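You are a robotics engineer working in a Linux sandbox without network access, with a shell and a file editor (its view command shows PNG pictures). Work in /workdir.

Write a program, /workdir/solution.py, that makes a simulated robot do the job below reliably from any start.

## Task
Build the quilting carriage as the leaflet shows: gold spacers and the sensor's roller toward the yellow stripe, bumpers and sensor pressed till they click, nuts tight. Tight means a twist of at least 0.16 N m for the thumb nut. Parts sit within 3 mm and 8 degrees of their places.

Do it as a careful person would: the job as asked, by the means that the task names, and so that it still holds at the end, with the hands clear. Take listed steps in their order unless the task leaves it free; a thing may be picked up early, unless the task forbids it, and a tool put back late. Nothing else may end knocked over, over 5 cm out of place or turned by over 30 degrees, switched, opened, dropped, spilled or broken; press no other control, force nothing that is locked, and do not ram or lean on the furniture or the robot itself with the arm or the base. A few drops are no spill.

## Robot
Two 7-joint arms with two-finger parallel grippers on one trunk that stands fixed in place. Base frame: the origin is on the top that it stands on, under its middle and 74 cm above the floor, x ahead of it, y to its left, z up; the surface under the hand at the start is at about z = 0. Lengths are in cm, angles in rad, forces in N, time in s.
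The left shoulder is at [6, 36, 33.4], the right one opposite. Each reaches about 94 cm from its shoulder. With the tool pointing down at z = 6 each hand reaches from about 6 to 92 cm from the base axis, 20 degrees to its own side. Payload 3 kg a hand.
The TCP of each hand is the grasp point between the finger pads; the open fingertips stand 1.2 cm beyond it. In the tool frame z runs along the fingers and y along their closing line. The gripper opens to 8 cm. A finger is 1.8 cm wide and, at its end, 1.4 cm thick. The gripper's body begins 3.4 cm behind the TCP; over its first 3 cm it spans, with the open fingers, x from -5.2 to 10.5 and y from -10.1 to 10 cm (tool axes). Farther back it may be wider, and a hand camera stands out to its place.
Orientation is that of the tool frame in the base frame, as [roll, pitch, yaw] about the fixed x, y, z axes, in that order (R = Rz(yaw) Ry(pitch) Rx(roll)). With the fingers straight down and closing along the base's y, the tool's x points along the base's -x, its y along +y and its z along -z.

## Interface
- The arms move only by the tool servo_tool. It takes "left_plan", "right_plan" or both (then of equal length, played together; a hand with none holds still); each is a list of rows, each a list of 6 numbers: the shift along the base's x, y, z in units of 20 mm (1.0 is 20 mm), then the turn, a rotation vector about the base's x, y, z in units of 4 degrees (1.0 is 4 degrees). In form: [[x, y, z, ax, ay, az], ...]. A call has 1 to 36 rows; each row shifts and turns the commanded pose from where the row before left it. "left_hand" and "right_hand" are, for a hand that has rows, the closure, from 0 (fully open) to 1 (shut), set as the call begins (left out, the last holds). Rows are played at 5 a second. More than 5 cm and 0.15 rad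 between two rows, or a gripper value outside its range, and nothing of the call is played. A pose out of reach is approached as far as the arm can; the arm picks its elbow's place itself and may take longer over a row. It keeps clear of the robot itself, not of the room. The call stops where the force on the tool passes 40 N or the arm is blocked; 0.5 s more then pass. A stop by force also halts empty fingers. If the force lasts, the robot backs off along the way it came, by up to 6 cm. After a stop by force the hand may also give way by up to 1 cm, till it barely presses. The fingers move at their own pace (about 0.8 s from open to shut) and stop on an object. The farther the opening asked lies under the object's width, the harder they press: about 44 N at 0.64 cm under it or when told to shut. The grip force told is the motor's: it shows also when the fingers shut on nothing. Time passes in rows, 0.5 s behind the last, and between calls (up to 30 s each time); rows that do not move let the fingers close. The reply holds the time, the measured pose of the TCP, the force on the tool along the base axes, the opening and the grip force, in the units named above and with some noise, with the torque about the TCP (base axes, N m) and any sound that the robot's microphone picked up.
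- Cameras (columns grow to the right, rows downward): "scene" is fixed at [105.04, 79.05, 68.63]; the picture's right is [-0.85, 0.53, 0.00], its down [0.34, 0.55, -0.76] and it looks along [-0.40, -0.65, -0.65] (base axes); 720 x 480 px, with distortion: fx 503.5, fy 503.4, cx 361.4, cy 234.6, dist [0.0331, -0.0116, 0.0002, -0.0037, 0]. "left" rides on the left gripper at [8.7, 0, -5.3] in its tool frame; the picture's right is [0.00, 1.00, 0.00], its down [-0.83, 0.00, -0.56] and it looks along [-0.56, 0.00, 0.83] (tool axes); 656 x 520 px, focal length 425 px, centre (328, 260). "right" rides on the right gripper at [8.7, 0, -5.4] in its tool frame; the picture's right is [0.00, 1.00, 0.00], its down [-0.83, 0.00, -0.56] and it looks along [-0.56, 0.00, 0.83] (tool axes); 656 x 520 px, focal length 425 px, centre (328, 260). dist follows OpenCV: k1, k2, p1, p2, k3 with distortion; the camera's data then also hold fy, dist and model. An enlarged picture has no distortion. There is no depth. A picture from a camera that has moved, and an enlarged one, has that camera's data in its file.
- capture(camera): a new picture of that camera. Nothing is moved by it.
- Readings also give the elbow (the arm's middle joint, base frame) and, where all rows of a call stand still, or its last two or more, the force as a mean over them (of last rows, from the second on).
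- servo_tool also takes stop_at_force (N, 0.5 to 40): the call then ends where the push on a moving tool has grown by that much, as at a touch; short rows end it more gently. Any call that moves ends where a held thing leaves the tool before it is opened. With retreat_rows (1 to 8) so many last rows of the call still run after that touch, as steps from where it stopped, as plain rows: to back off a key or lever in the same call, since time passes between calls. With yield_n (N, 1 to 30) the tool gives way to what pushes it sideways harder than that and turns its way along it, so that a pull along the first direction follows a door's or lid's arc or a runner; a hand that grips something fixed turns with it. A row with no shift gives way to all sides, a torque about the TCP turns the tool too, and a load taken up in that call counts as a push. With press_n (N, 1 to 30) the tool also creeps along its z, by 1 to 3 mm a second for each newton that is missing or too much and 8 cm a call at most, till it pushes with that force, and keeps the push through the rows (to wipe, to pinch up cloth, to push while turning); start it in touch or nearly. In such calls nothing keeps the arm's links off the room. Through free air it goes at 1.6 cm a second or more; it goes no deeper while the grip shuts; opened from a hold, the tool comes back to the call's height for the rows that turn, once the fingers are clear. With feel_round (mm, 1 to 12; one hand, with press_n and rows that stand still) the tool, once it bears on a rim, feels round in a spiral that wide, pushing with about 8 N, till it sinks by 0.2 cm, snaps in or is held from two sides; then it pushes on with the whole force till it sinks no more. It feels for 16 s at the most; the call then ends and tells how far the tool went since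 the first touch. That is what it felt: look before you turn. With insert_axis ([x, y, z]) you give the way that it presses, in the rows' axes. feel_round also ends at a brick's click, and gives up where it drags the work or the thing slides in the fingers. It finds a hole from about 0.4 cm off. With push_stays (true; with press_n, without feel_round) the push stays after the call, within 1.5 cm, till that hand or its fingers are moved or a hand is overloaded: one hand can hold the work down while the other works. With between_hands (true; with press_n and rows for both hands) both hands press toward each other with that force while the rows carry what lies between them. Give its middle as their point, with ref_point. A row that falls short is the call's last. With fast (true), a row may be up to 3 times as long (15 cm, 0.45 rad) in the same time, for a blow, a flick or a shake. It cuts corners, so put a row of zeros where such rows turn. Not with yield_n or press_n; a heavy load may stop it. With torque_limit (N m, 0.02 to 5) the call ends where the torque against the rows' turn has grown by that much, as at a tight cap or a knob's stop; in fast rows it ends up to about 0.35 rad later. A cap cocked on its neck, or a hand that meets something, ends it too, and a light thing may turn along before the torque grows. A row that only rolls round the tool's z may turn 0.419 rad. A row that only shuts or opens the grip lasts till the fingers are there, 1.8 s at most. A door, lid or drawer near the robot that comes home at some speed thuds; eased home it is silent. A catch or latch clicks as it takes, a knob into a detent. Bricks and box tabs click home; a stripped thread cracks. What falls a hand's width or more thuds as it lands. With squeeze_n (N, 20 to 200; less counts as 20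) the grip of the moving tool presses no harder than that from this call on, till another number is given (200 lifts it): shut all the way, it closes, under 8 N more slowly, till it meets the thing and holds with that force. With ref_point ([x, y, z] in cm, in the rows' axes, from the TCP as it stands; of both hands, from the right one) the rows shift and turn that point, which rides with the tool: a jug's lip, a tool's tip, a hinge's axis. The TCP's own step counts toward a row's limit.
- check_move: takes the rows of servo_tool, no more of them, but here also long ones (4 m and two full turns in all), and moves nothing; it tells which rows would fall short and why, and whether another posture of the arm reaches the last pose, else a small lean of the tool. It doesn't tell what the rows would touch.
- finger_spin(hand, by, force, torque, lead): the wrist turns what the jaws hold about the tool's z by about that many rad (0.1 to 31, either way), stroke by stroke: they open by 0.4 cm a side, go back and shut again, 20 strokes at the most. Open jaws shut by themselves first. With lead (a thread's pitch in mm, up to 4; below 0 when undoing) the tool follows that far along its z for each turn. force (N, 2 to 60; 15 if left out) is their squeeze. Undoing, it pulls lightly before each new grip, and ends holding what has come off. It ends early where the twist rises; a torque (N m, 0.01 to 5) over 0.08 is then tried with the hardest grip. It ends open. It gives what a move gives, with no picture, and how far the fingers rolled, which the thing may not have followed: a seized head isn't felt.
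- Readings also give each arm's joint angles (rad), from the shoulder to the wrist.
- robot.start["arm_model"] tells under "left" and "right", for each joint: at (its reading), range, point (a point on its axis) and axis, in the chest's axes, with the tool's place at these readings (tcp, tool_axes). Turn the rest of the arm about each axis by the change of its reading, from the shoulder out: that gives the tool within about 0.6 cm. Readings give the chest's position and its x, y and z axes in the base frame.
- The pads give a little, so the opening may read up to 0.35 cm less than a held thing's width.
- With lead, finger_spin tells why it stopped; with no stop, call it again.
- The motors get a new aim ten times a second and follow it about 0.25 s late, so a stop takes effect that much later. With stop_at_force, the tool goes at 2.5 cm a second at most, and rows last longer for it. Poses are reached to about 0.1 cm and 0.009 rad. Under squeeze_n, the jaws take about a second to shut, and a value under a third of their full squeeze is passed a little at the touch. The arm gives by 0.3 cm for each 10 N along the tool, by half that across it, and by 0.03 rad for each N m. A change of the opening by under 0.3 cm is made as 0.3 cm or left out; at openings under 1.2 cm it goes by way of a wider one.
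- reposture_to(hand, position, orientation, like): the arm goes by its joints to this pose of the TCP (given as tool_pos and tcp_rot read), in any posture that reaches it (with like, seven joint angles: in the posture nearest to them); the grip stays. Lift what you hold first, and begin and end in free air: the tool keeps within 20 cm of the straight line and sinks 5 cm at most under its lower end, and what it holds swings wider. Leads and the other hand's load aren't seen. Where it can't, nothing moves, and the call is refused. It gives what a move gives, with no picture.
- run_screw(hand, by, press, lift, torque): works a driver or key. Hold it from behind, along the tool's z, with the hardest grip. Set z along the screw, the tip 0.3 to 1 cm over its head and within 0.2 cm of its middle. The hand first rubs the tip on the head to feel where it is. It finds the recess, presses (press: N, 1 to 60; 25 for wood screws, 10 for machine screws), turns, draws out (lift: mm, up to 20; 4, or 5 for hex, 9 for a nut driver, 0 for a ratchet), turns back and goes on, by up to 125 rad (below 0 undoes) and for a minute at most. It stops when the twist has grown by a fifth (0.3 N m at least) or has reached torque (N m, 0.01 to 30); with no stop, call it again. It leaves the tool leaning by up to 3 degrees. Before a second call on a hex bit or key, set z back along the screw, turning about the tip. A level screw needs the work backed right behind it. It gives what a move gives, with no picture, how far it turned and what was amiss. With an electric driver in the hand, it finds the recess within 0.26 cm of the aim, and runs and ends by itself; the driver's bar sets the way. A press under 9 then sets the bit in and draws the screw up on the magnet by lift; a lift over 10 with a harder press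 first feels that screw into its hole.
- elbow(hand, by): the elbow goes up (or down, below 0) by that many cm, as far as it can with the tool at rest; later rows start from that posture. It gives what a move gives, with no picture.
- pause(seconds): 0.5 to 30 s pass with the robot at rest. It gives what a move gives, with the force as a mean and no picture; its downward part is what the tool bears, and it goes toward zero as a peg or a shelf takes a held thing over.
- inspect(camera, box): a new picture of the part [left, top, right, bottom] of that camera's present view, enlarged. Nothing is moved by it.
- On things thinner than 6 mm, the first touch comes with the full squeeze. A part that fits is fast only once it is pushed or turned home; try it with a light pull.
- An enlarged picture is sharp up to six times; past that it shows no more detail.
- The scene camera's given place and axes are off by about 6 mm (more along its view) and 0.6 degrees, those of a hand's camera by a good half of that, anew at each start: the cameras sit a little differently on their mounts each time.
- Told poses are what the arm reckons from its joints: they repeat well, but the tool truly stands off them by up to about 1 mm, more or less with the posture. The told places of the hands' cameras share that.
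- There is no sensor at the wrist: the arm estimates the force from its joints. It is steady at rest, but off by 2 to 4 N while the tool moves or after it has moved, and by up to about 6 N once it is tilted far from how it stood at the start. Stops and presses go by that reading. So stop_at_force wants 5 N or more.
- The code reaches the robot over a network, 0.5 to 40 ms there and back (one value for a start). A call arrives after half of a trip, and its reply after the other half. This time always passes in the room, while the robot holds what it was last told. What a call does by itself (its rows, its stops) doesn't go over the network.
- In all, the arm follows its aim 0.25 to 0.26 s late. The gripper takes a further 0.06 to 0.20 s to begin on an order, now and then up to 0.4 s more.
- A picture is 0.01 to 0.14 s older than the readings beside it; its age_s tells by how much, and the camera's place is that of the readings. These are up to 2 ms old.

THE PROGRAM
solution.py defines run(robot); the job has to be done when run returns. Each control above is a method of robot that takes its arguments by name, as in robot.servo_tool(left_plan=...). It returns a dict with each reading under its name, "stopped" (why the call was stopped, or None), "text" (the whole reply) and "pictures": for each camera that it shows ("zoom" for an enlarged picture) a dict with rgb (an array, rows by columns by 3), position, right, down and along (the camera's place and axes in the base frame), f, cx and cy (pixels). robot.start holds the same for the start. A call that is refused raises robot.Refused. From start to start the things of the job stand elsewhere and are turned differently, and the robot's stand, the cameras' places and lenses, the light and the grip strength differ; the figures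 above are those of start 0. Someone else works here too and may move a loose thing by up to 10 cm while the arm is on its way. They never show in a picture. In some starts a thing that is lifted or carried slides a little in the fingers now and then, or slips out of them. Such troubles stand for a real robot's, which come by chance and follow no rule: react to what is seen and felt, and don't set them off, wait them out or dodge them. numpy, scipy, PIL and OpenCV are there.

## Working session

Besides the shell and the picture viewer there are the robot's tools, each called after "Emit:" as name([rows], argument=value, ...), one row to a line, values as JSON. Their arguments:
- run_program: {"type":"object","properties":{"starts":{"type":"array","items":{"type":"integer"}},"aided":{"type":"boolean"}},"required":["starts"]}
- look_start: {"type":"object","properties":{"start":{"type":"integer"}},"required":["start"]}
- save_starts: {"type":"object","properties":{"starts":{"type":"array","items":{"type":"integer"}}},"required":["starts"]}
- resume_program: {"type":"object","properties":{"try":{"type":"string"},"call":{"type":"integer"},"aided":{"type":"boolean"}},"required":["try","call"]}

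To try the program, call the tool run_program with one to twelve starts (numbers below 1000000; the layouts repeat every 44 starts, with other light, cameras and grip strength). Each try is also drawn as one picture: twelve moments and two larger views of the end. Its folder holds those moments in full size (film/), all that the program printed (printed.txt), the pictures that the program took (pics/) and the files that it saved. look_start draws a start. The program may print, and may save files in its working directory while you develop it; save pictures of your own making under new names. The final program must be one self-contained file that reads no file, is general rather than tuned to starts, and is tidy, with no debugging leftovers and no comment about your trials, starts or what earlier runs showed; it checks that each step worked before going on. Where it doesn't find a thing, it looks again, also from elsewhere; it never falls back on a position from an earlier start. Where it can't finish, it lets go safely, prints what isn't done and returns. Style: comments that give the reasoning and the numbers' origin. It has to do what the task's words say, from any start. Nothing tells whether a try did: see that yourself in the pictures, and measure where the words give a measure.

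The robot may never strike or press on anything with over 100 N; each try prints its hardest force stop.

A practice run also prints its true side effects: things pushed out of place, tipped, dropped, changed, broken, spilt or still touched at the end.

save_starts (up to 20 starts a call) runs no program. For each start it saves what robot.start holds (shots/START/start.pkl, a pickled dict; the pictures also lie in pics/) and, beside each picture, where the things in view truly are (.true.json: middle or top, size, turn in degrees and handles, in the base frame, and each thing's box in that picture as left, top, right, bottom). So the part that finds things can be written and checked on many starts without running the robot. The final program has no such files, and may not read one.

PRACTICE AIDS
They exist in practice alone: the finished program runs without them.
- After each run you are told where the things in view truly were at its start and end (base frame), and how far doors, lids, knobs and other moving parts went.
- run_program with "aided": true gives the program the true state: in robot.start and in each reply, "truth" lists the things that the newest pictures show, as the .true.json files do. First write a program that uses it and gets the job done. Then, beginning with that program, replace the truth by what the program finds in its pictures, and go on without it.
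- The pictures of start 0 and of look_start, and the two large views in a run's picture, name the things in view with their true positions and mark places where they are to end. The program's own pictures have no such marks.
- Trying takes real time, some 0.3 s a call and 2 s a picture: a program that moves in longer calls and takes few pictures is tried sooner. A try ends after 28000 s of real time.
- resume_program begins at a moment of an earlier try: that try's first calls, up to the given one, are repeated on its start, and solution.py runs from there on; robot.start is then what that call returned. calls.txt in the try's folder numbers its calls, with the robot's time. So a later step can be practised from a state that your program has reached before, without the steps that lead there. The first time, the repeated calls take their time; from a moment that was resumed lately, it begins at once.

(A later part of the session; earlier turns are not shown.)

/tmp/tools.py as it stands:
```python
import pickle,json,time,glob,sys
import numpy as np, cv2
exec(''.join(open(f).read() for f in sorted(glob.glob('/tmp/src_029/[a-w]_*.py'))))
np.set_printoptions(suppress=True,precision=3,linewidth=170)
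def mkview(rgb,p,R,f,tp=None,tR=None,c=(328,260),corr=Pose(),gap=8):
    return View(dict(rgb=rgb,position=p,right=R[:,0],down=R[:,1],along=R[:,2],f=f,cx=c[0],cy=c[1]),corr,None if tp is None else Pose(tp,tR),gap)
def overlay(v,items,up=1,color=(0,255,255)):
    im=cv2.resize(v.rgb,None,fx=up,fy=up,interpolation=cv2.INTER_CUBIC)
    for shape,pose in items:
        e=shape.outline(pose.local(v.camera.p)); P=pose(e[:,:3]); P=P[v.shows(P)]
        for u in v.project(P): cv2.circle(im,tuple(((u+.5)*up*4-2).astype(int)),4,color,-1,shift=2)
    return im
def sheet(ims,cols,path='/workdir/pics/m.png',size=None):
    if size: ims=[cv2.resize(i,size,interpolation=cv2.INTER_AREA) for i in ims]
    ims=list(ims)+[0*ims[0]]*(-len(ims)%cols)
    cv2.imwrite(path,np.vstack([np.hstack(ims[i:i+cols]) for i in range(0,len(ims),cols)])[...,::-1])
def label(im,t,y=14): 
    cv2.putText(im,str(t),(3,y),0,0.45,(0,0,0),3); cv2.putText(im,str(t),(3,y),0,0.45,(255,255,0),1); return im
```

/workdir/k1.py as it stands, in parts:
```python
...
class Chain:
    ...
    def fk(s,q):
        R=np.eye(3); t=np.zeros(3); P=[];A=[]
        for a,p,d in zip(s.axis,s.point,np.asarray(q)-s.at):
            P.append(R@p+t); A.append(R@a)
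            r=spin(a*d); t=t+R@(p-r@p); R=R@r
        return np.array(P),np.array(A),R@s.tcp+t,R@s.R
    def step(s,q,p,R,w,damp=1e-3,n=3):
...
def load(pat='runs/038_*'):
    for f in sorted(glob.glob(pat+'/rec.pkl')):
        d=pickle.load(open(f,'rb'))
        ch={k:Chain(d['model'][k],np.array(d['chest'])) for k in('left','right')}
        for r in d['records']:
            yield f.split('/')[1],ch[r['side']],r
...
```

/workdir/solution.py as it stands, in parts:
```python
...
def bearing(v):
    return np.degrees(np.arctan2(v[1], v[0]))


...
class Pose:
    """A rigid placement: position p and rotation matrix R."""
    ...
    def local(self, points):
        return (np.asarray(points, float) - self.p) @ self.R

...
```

View /workdir/pics/m2.png

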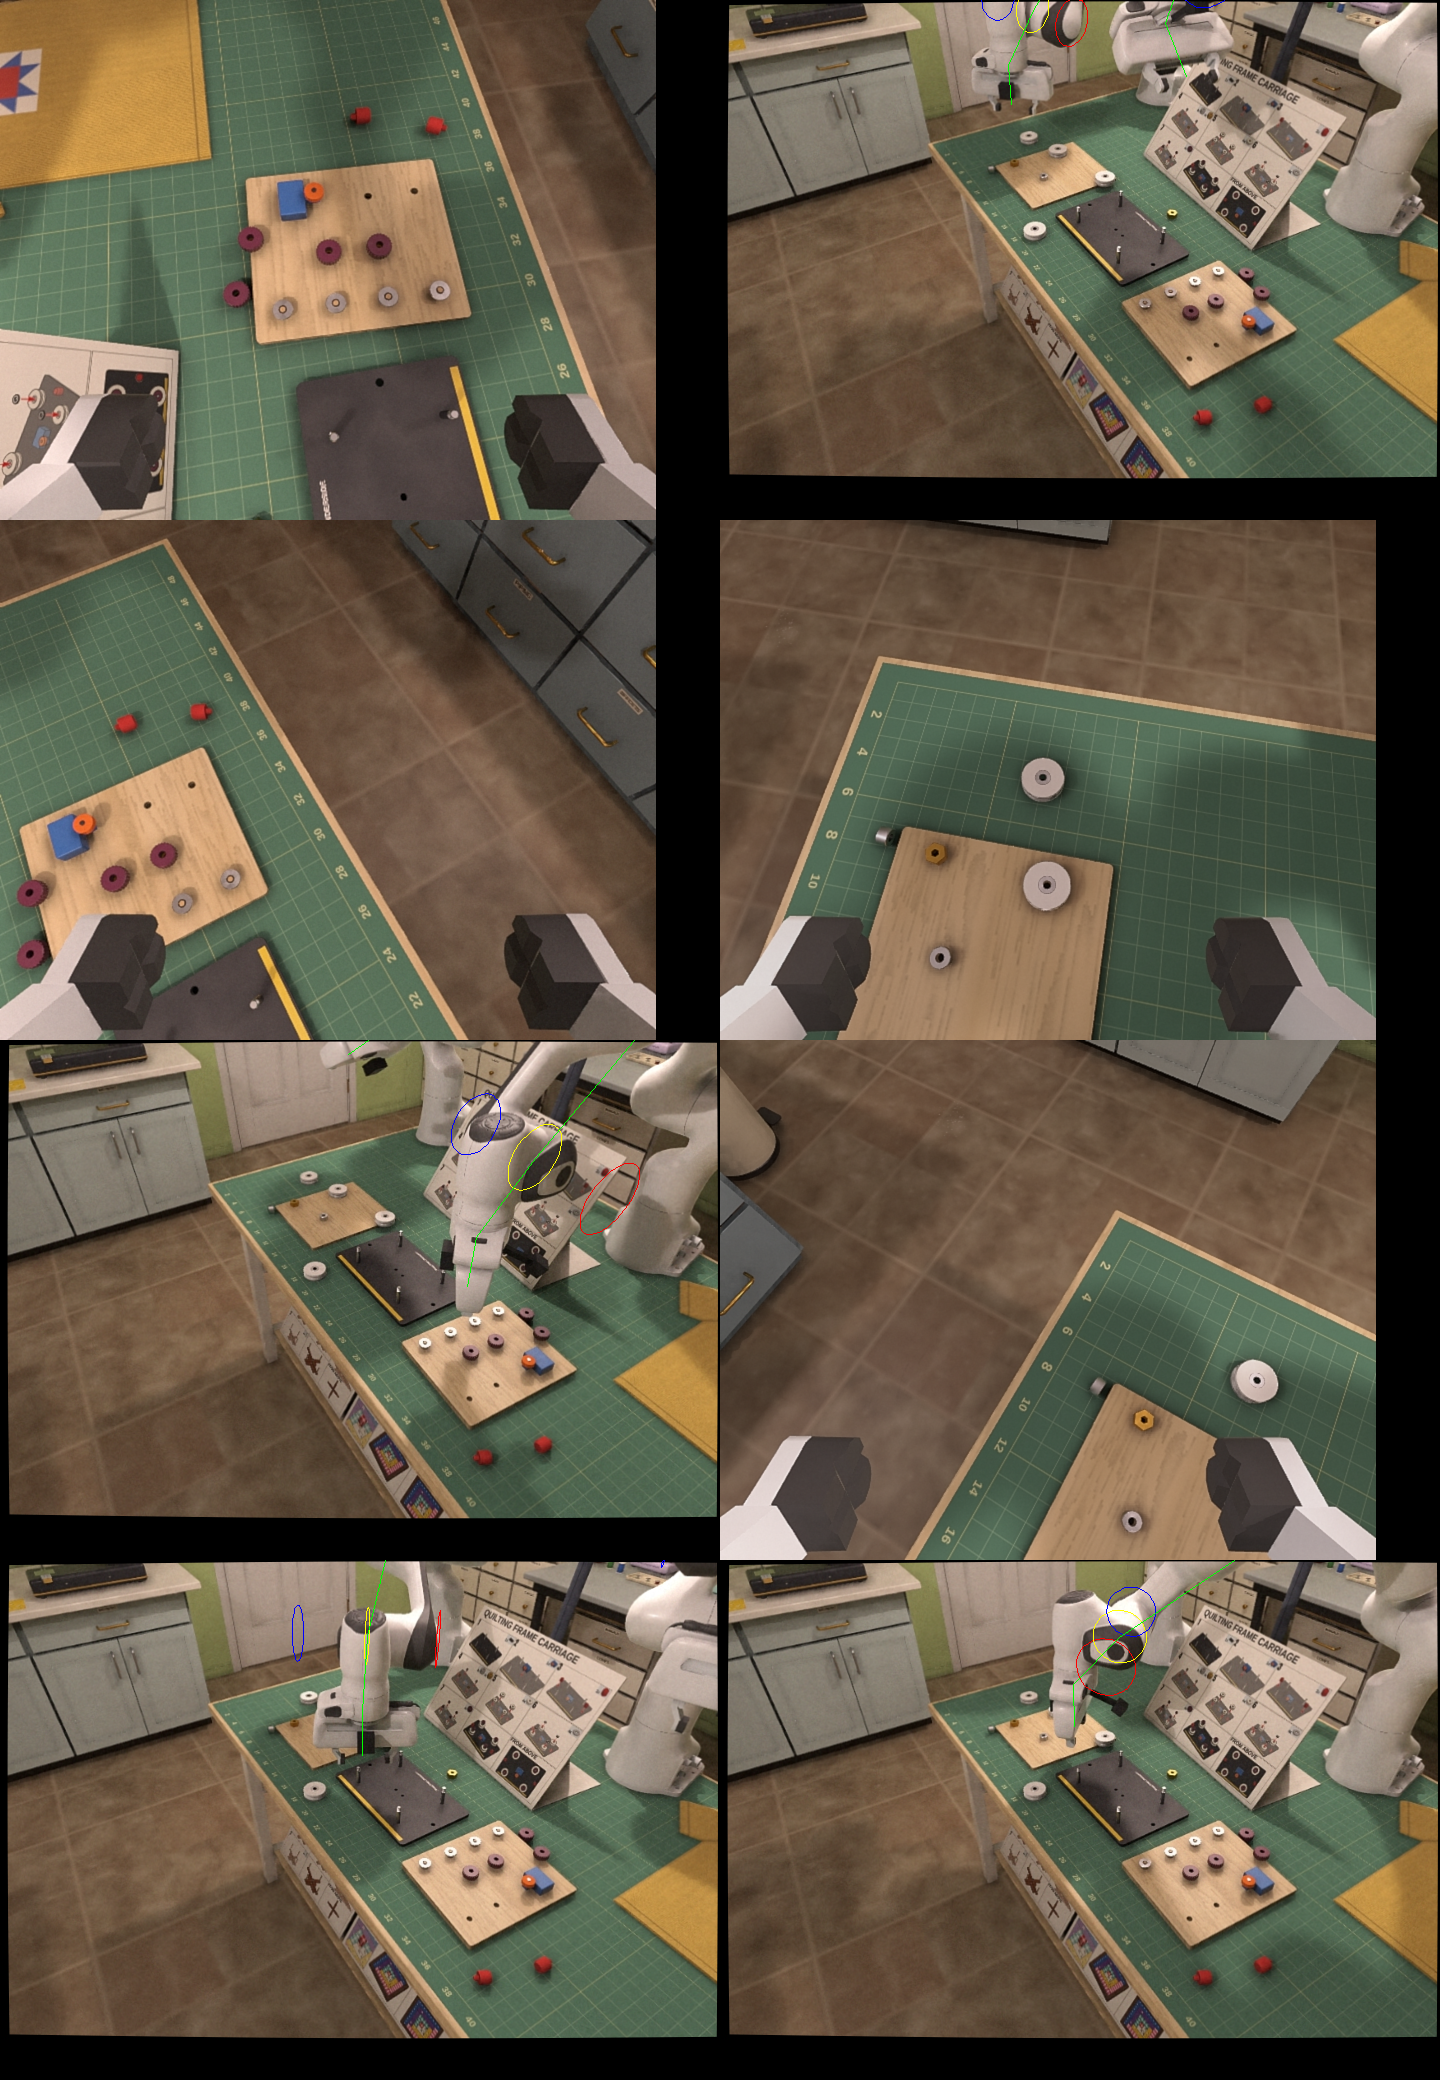

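```bash
cd /workdir && cat > k5.py <<'EOF'
from k1 import *
import solution as S, sys
def spheres(c,q,sign):
    P,A,p,R=c.fk(q)
    back=-A[4]*np.sign(A[4]@(P[4]-P[3])); inward=-sign*A[5]; w=P[4]
    pts=[w,w+8*inward,w+8*inward+7*back,w+7*inward+14*back,w+4*inward+20*back,w+26*back,w+32*back,P[3]+6*A[3],P[3]-6*A[3],
         *np.linspace(P[0],P[2],5)[1:],p-21*R[:,2],p-25*R[:,2]]
    return np.array(pts),np.array([5.5,6,5,5,5.5,6,6.5,6.5,6.5,6.5,6.5,6.5,6.5,5.5,5])
def sheet(L,pts):
    q=L.local(pts); up=np.array([-0.5,0,0.866])
    return np.linalg.norm([q@S.LEAFLET_FACE,np.maximum(np.abs(q[:,1])-21,0),np.maximum(np.abs(q@up-15)-15,0)],axis=0)
if __name__=='__main__':
    out=[]
    for f,c,r in load(sys.argv[1] if len(sys.argv)>1 else 'runs/038_*'):
        if r['t']<110: continue
        L=S.Pose(*r['leaflet']); sign=1 if r['side']=='left' else -1
        q=np.array(r['q0']); best=(99,0)
        qs=[]
        if not r['stopped']:
            for p,R in r['poses'][1:]: q=c.step(q,p,R,np.ones(7),n=2); qs.append(q)
        for q in qs+[r['q1']]:
            pts,rad=spheres(c,q,sign); d=sheet(L,pts)-rad; best=min(best,(d.min(),d.argmin()))
        out.append((best,f,r))
    out.sort(key=lambda o:o[0]); seen={}
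    for (d,k),f,r in out[:400]:
        key=(f,round(r['t']/20))
        if key in seen or d>3.5: continue
        seen[key]=1
        R=r['pose'][1]; print(round(d,1),k,f,r['t'],r['side'],np.array(r['q1']),r['pose'][0],round(S.bearing(R[:,1])-90),(r['stopped'] or '')[:20])
EOF
python k5.py
```

```text
-1.8 1 038_start139 548.7 right [-0.08  0.6   0.92  2.71  1.1  -0.31 -1.97] [ 32.29 -10.27   1.69] 90 
-1.6 1 038_start139 550.0 right [-0.06  0.52  0.91  2.72  1.14 -0.24 -1.97] [ 32.23 -10.28   2.93] 90 
-0.3 1 038_start7 387.6 right [ 0.43  0.71  0.46  2.06 -0.64  0.5  -1.77] [40.02  9.9   1.52] -180 
-0.3 1 038_start139 523.3 right [-0.14  0.16  1.    2.83  0.9   0.05 -1.63] [ 32.5  -10.31   8.39] 90 stopped in row 26 (r
-0.3 1 038_start51 359.8 right [ 0.4   0.73  0.49  2.06 -0.68  0.52 -1.75] [40.02  9.9   1.44] -180 
-0.2 1 038_start95 365.6 right [ 0.41  0.72  0.48  2.05 -0.66  0.52 -1.76] [40.   10.01  1.48] -180 
0.2 1 038_start139 360.2 right [ 0.37  0.73  0.52  2.05 -0.71  0.54 -1.73] [40.    9.94  1.53] -180 
0.3 1 038_start51 324.9 left [ 0.12  0.42  0.24  2.61 -0.64  0.15 -1.92] [41.95 16.93  1.39] -165 
0.4 1 038_start95 329.2 left [ 0.08  0.42  0.26  2.61 -0.7   0.15 -1.87] [41.78 16.9   1.37] -165 
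0.4 1 038_start95 330.1 left [ 0.08  0.42  0.26  2.61 -0.7   0.15 -1.87] [41.79 16.9   1.37] -165 
0.5 1 038_start297 300.0 left [ 0.27  0.43  0.21  2.58 -0.55  0.16 -2.54] [40.95 12.52  1.41] -203 
0.5 1 038_start139 325.4 left [ 0.17  0.41  0.19  2.62 -0.57  0.14 -1.97] [41.76 17.03  1.51] -165 
0.5 1 038_start7 351.8 left [ 0.04  0.43  0.3   2.6  -0.76  0.18 -1.81] [41.75 16.82  1.46] -165 
0.7 1 038_start7 391.2 right [ 0.38  0.63  0.52  2.09 -0.59  0.56 -1.81] [39.99  9.93  5.17] -180 
0.7 1 038_start269 606.7 left [-0.16  0.47  0.45  2.57 -0.97  0.24 -1.94] [42.03 17.22  1.43] -180 
0.8 1 038_start273 411.4 right [ 0.1   0.11  0.42  2.9  -0.34  0.15 -0.97] [ 33.4  -16.74   6.43] -255 
1.0 1 038_start7 322.7 left [ 0.19  0.54  0.41  2.39 -0.7   0.32 -1.86] [42.04  4.91  1.47] -177 
1.2 1 038_start139 300.5 left [ 0.21  0.54  0.39  2.39 -0.68  0.31 -1.87] [42.14  5.13  1.4 ] -176 
1.2 1 038_start95 305.4 left [ 0.13  0.56  0.46  2.38 -0.77  0.34 -1.83] [42.1   5.02  1.38] -177 
1.2 1 038_start139 476.6 right [-0.41  0.07  1.26  2.84  0.87  0.13 -1.58] [ 33.04 -10.04  10.24] 90 stopped in row 24 (r
1.3 1 038_start7 349.0 left [-0.04  0.37  0.39  2.63 -0.68  0.22 -1.89] [41.79 16.86  3.42] -165 
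1.3 1 038_start51 296.7 left [ 0.13  0.56  0.46  2.37 -0.77  0.35 -1.81] [42.32  5.05  1.37] -176 
1.5 1 038_start269 610.5 left [-0.31  0.36  0.64  2.63 -0.76  0.31 -2.1 ] [41.95 17.18  5.1 ] -180 
1.8 1 038_start275 316.4 left [ 0.17  0.38  0.12  2.67 -0.47  0.1   0.16] [42.1  20.65  1.51] -34 
1.9 1 038_start7 590.6 right [-0.23  0.53  0.87  2.73  0.78  0.05 -2.32] [ 32.16 -10.41   1.76] -240 
1.9 1 038_start7 589.2 right [-0.23  0.53  0.87  2.72  0.78  0.05 -2.32] [ 32.16 -10.4    1.77] -240 
2.0 1 038_start267 153.1 left [-0.82  0.06  0.41  2.99 -0.39  0.09 -2.12] [35.23 45.33  6.57] -120 
2.0 1 038_start267 146.5 left [-0.64  0.16  0.14  2.94 -0.69  0.04 -1.9 ] [35.23 45.41  4.67] -120 
2.2 1 038_start284 362.7 left [ 0.18  0.58  0.46  2.34 -0.73  0.36 -1.51] [41.96  2.96  1.43] -159 
2.3 1 038_start95 371.2 right [ 0.22  0.66  0.56  1.94 -0.54  0.7  -2.03] [50.41  6.6   8.56] -180 
2.7 1 038_start267 374.9 right [ 0.21  0.97  0.6   1.39 -0.61  0.96  1.2 ] [63.74  8.28  8.53] -14 
2.7 1 038_start267 362.6 right [-0.36  0.15  0.75  2.86 -0.56  0.2   1.17] [ 35.17 -18.44   6.61] -14 
2.8 1 038_start51 330.7 left [-0.22  0.31  0.48  2.48 -0.36  0.41 -2.3 ] [50.67 21.44  8.44] -165 
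2.8 1 038_start276 439.0 right [ 0.11  0.7   0.67  1.93 -0.63  0.73  1.4 ] [51.07  5.91  8.61] -15 
3.0 1 038_start284 482.6 right [ 0.57  0.95  0.5   1.62 -0.62  0.74  0.58] [41.6  21.47  1.5 ] 45 
3.1 1 038_start139 331.3 left [-0.16  0.29  0.43  2.49 -0.3   0.4  -2.35] [50.55 21.62  8.63] -165 
3.1 0 038_start51 538.5 right [-0.38  0.76  1.09  2.65  1.32 -0.24 -2.64] [ 32.21 -10.25   1.79] -255 
3.2 1 038_start269 631.8 left [ 0.3   0.81  0.63  1.98 -0.83  0.62 -1.64] [ 39.77 -11.79   1.42] -180 
3.2 0 038_start95 488.9 right [-0.38  0.76  1.09  2.64  1.36 -0.24 -2.67] [ 32.16 -10.21   1.8 ] -255 
3.2 0 038_start95 490.4 right [-0.38  0.76  1.09  2.64  1.36 -0.24 -2.67] [ 32.17 -10.22   1.79] -255 
3.4 0 038_start275 410.7 right [-0.45  0.73  1.09  2.71  1.25 -0.21 -2.61] [ 32.1  -12.15   1.73] -255 
3.4 0 038_start275 409.6 right [-0.45  0.73  1.09  2.71  1.25 -0.21 -2.61] [ 32.1  -12.16   1.73] -255 
3.5 1 038_start284 415.9 right [-1.84 -0.42  2.34  2.84 -0.16 -0.37  0.75] [ 44.   -19.13   7.09] 1 
```

```bash
cd /workdir && rm -rf /tmp/src_038 && cp -r src /tmp/src_038 && grep -n "links\|LINK_RADII\|can_follow\|\.go(\|\.route(\|hand_room\|\.sag" src/[a-w]_*.py | cut -c1-200; cat t7.py; cat tools.py | head -80
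```

```text
src/e_arm.py:103:    def links(self, stance):
src/e_arm.py:104:        """Points from the wrist to the elbow (the fifth) and up the upper arm; the links are 39.3 and 32.7 cm long.
src/e_arm.py:119:        """How far the elbow is under the top of its circle, where `links` takes it to be."""
src/e_arm.py:120:        return self.links(self.stance)[4, 2] - self.elbow[2]
src/e_arm.py:123:        self.read(self.robot.elbow(hand=self.side, by=float(self.sag)))
src/e_arm.py:125:        log("ELBOW", self.side, self.sag, self.joints)
src/e_arm.py:138:        log("UNWIND", self.side, self.sag, self.joints, self.reply["time_s"])
src/e_arm.py:143:        stretch = np.linalg.norm(self.wrist(stance) - self.shoulder)    # the links fold from 20 to 71.9 cm
src/e_arm.py:151:    def can_follow(self, stances):
src/e_arm.py:172:        log("  ", self.side[0], len(rows), {k: v for k, v in options.items() if "hand" not in k} or "", self.pose.p.round(2), "miss", (self.pose.p - self.aim.p).round(2), "gap", self.
src/f_world.py:28:LINK_RADII = np.array([6.5, 6.5, 7, 8, 9, 8, 7.5, 7, 5.5])    # round Arm.links; the elbow is the thickest
src/f_world.py:192:    def hand_room(self, arm, stance, posts):
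src/f_world.py:194:        hand, links = stance.pose(HAND_POINTS), arm.links(stance)
src/f_world.py:199:                   (self.leaflet_room(links) - LINK_RADII).min(), links[0, 2] - LINK_RADII[0] - 3)
src/f_world.py:209:            return min(arm.slack(stance) + 0.3, self.hand_room(arm, stance, posts) - min(1.0, stance.p[2] / 10),
src/f_world.py:226:                if clear and arm.can_follow(path + [goal]):
src/i_plan.py:76:    return room if room < 0 else min(room, world.hand_room(arm, stance, posts) - 0.15)
src/k_build.py:53:            path = self.world.route(arm, aside)
src/k_build.py:55:            arm.move(path or next(filter(arm.can_follow, rises), [arm.stance]))
src/k_build.py:65:        path = self.world.route(arm, goal, [self.grip.part] if self.grip else [])
src/k_build.py:68:            if arm.sag > 4:
src/k_build.py:85:            if new_side and arm.slack(stance) > 0.5 and self.world.hand_room(arm, stance, posts) > 1.5:
src/k_build.py:91:            if refusals[arm] < 4 and self.go(arm, stance):
src/k_build.py:132:            if self.go(arm, stance.shifted(0.3 * lean * heading(stance.yaw))):
src/l_job.py:58:                if self.go(grip.arm, grip.stance.shifted(5 * UP), grip.opening) and grip.arm.can_follow([grip.stance]):
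src/l_job.py:168:        if not self.go(arm, goal.shifted(3 * UP)):
src/l_job.py:287:            if stance is None or not self.go(arm, Stance.placing(grip.held(low), mark.p + hover * UP, stance.yaw)):
src/l_job.py:369:        if not self.go(arm, stance.shifted(5 * UP), slot.kind.width + 1.4):
from t6 import *
import tools; tools.log=lambda *a:None
class FakeRobot:
    class Refused(Exception): pass
    def __init__(s,st): s.start=pickle.load(open(f'shots/{st}/start.pkl','rb'))
for st in sys.argv[1:]:
    w,items=loadclose(st); d=pickle.load(open(f'runs/012_start{st}/tour.pkl','rb')); T=[V(v) for v in d['views']]
    w.chart=table_chart(w,2); w.bare=bare_mat(T,w.chart); w.cloth=cloth_map(T,w.chart)
    P=find_parts(T,w)
    arms=[Arm(FakeRobot(st),s) for s in ('left','right')]
    w.parts=[Part(k,locate([a],k,p,w)[1],located=True) for k,p,a,b in items]
    for part in w.parts:
        if part.level and part.kind in (NUT,WASHER,SENSOR) and 0: continue
        slot=[s for s in leaflet_order() if s.kind is part.kind][0]; t=time.time()
        g,l=next(plans(w,part,slot,arms),(None,None))
        print(st,part.kind.name[:6],part.pose.p.round(1),round(part.pose.tilt),'->',g and (g.arm.side,round(g.stance.yaw),g.stance.lean,round(float(g.opening),1),round(float(g.room),2),round(float(g.held.p[2]),2)),l and (l.stance.p.round(1),round(l.stance.yaw),l.stance.lean,round(g.tilt(l.stance.lean)),l.hole is not None),f'{time.time()-t:.1f}s')
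import pickle,json,time,glob,sys
import numpy as np, cv2
exec(''.join(open(f).read() for f in sorted(glob.glob('/workdir/src/[a-w]_*.py'))))
np.set_printoptions(suppress=True,precision=3,linewidth=170)
def mkview(rgb,p,R,f,tp=None,tR=None,c=(328,260),corr=Pose(),gap=8):
    return View(dict(rgb=rgb,position=p,right=R[:,0],down=R[:,1],along=R[:,2],f=f,cx=c[0],cy=c[1]),corr,None if tp is None else Pose(tp,tR),gap)
def overlay(v,items,up=1,color=(0,255,255)):
    im=cv2.resize(v.rgb,None,fx=up,fy=up,interpolation=cv2.INTER_CUBIC)
    for shape,pose in items:
        e=shape.outline(pose.local(v.camera.p)); P=pose(e[:,:3]); P=P[v.shows(P)]
        for u in v.project(P): cv2.circle(im,tuple(((u+.5)*up*4-2).astype(int)),4,color,-1,shift=2)
    return im
def sheet(ims,cols,path='/workdir/pics/m.png',size=None):
    if size: ims=[cv2.resize(i,size,interpolation=cv2.INTER_AREA) for i in ims]
    ims=list(ims)+[0*ims[0]]*(-len(ims)%cols)
    cv2.imwrite(path,np.vstack([np.hstack(ims[i:i+cols]) for i in range(0,len(ims),cols)])[...,::-1])
def label(im,t,y=14): 
    cv2.putText(im,str(t),(3,y),0,0.45,(0,0,0),3); cv2.putText(im,str(t),(3,y),0,0.45,(255,255,0),1); return im
```

```bash
cd /workdir && for s in 269 273; do grep -n -B8 -A6 "passed\|40 N" runs/038_start$s/log.txt | cut -c1-200 | head -40; echo ----; done; grep -n -B24 -A6 "TROUBLE a bumper's stem" runs/038_start273/log.txt | cut -c1-190
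```

```text
308-grip 0.38 [ 0.   -0.01 -0.09] 1.6
309-grip 0.81 [ 0.   -0.09 -0.04] 0.6
310-sight 0.99 [ 0.01  0.01 -0.  ]
311-    [v028]
312-   l 2  [56.54 27.29  4.29] miss [-0.03 -0.02  0.12] gap 1.89 q3 0.1 sag 0  
313-   l 2  [56.59 27.3   3.69] miss [ 0.02 -0.01 -0.03] gap 1.89 q3 0.1 sag 0  
314-   l 2  [56.61 27.3   3.41] miss [ 0.04 -0.01 -0.01] gap 1.89 q3 0.1 sag 0  
315-   l 6 {'stop_at_force': 12} [56.56 27.31  2.67] miss [-0.01  0.   -0.05] gap 1.89 q3 0.1 sag 0  
316:   l 16 {'stop_at_force': 30} [56.54 27.28  2.27] miss [-0.03 -0.03  1.7 ] gap 1.89 q3 0.1 sag 0 stopped in row 13 (left hand): the force on the tool passed its limit at 40 snap
317-   l 1  [56.54 27.28  2.27] miss [0. 0. 0.] gap 2.89 q3 0.1 sag 0  
318-   l 4  [56.6  27.23  3.67] miss [ 0.06 -0.05 -0.1 ] gap 2.89 q3 0.1 sag 0  
319-   l 3  [56.54 27.32  7.37] miss [0.   0.04 0.1 ] gap 2.89 q3 0.1 sag 0  
320-VERIFY bumper at (0, 11.6) on the plate 0.8 [0.   0.04 0.  ] 0.3 0
321-    [v029]
322-===== gold spacer at (5.5, 7.5) on the plate 466.5 862
----
264-grip 0.76 [-0.   -0.02  0.02] 1.0
265-grip 0.81 [-0.04 -0.02  0.04] 1.8
266-sight 0.99 [ 0.01 -0.01 -0.  ]
267-    [v025]
268-   l 2  [57.2  23.64  4.2 ] miss [-0.01  0.04 -0.  ] gap 1.87 q3 0.3 sag 1  
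269-   l 2  [57.17 23.58  3.71] miss [-0.04 -0.02 -0.04] gap 1.87 q3 0.3 sag 1  
270-   l 2  [57.24 23.53  3.45] miss [ 0.03 -0.07 -0.  ] gap 1.87 q3 0.3 sag 1  
271-   l 6 {'stop_at_force': 12} [57.19 23.63  2.72] miss [-0.02  0.03 -0.03] gap 1.87 q3 0.3 sag 1  
272:   l 16 {'stop_at_force': 30} [57.18 23.57  2.25] miss [-0.03 -0.03  1.65] gap 1.87 q3 0.3 sag 1 stopped in row 12 (left hand): the force on the tool passed its limit at 40 snap
273-   l 1  [57.19 23.57  2.25] miss [0.01 0.   0.  ] gap 2.86 q3 0.3 sag 1  
274-   l 4  [57.26 23.51  3.74] miss [ 0.08 -0.06 -0.01] gap 2.86 q3 0.3 sag 1  
275-   l 3  [57.08 23.67  7.23] miss [-0.1   0.1  -0.02] gap 2.86 q3 0.4 sag 1  
276-VERIFY bumper at (0, 11.6) on the plate 0.8 [-0.03 -0.01  0.  ] 0.3 0
277-    [v026]
278-===== gold spacer at (5.5, 7.5) on the plate 344.7 658
----
113-   l 2  [64.08 47.23  4.03] miss [-0.01  0.02 -0.02] gap 1.74 q3 0.0 sag 0  
114-   l 2  [64.1  47.23  3.75] miss [0.01 0.02 0.  ] gap 1.74 q3 0.0 sag 0  
115-   l 6 {'stop_at_force': 6.0} [64.13 47.18  3.37] miss [ 0.04 -0.03  0.37] gap 1.74 q3 -0.0 sag 0 stopped in row 6 (left hand): the force on the tool changed by as much as w 
116-   l 2  [64.1  47.19  3.89] miss [-0.03  0.01 -0.08] gap 1.74 q3 -0.0 sag 0  
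117-   l 2  [64.32 47.22  4.56] miss [-0.02  0.01  0.06] gap 1.74 q3 0.0 sag 0  
118-   l 2  [64.33 47.23  4.03] miss [-0.01  0.02 -0.02] gap 1.74 q3 0.0 sag 0  
119-   l 2  [64.37 47.2   3.83] miss [ 0.03 -0.01  0.08] gap 1.74 q3 -0.0 sag 0  
120-   l 6 {'stop_at_force': 6.0} [64.35 47.19  3.79] miss [ 0.01 -0.02  0.79] gap 1.74 q3 0.0 sag 0 stopped in row 3 (left hand): the force on the tool changed by as much as w 
121-   l 2  [64.36 47.19  4.39] miss [0.01 0.   0.  ] gap 1.74 q3 0.0 sag 0  
122-   l 2  [63.87 47.2   4.51] miss [ 0.03 -0.01  0.01] gap 1.74 q3 -0.0 sag 0  
123-   l 2  [63.77 47.25  4.08] miss [-0.07  0.04  0.03] gap 1.74 q3 0.0 sag 0  
124-   l 2  [63.85 47.17  3.77] miss [ 0.01 -0.04  0.02] gap 1.74 q3 0.0 sag 0  
125-   l 6 {'stop_at_force': 6.0} [63.85 47.19  3.76] miss [ 0.01 -0.02  0.76] gap 1.74 q3 -0.0 sag 0 stopped in row 3 (left hand): the force on the tool changed by as much as w 
126-   l 2  [63.83 47.22  4.33] miss [-0.02  0.03 -0.03] gap 1.74 q3 -0.0 sag 0  
127-   l 2  [64.61 47.23  4.5 ] miss [0.02 0.02 0.  ] gap 1.74 q3 0.0 sag 0  
128-   l 2  [64.62 47.25  4.09] miss [0.03 0.04 0.04] gap 1.74 q3 0.0 sag 0  
129-   l 2  [64.62 47.15  3.87] miss [ 0.03 -0.06  0.12] gap 1.74 q3 0.0 sag 0  
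130-   l 6 {'stop_at_force': 6.0} [64.57 47.17  3.87] miss [-0.02 -0.04  0.87] gap 1.74 q3 0.0 sag 0 stopped in row 2 (left hand): the force on the tool changed by as much as w 
131-   l 2  [64.59 47.24  4.47] miss [0.02 0.07 0.  ] gap 1.74 q3 0.0 sag 0  
132-   l 2  [63.49 47.21  4.43] miss [-0.1  -0.   -0.07] gap 1.74 q3 0.0 sag 0  
133-   l 2  [63.67 47.22  4.1 ] miss [0.08 0.01 0.05] gap 1.74 q3 -0.0 sag 0  
134-   l 2  [63.57 47.18  3.85] miss [-0.02 -0.03  0.1 ] gap 1.74 q3 -0.0 sag 0  
135-   l 6 {'stop_at_force': 6.0} [63.6  47.21  3.85] miss [ 0.01 -0.    0.85] gap 1.74 q3 0.0 sag 0 stopped in row 3 (left hand): the force on the tool changed by as much as w 
136-   l 2  [63.55 47.22  4.37] miss [-0.05  0.01 -0.08] gap 1.74 q3 0.0 sag 0  
137:TROUBLE a bumper's stem missed the holder's hole
138-   l 6  [63.59 47.2   9.06] miss [-0.01 -0.01  0.06] gap 1.74 q3 0.0 sag 0  
139-   l 24  [ 60.32 -16.58   6.28] miss [0.04 0.09 0.04] gap 1.74 q3 -0.3 sag 0  
140-   l 13 {'stop_at_force': 6.0} [ 60.31 -16.72   3.39] miss [ 0.03 -0.05  0.15] gap 1.74 q3 -0.3 sag 1 stopped in row 13 (left hand): the force on the tool changed by as much as  
141-   l 1  [ 60.31 -16.72   3.38] miss [ 0.    0.   -0.01] gap 2.94 q3 -0.3 sag 1  
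142-   l 4  [ 60.29 -16.7    4.9 ] miss [-0.02  0.02  0.01] gap 2.94 q3 -0.3 sag 1  
143-   l 3  [ 60.32 -16.75   8.42] miss [ 0.01 -0.03  0.03] gap 2.94 q3 -0.3 sag 0  
```

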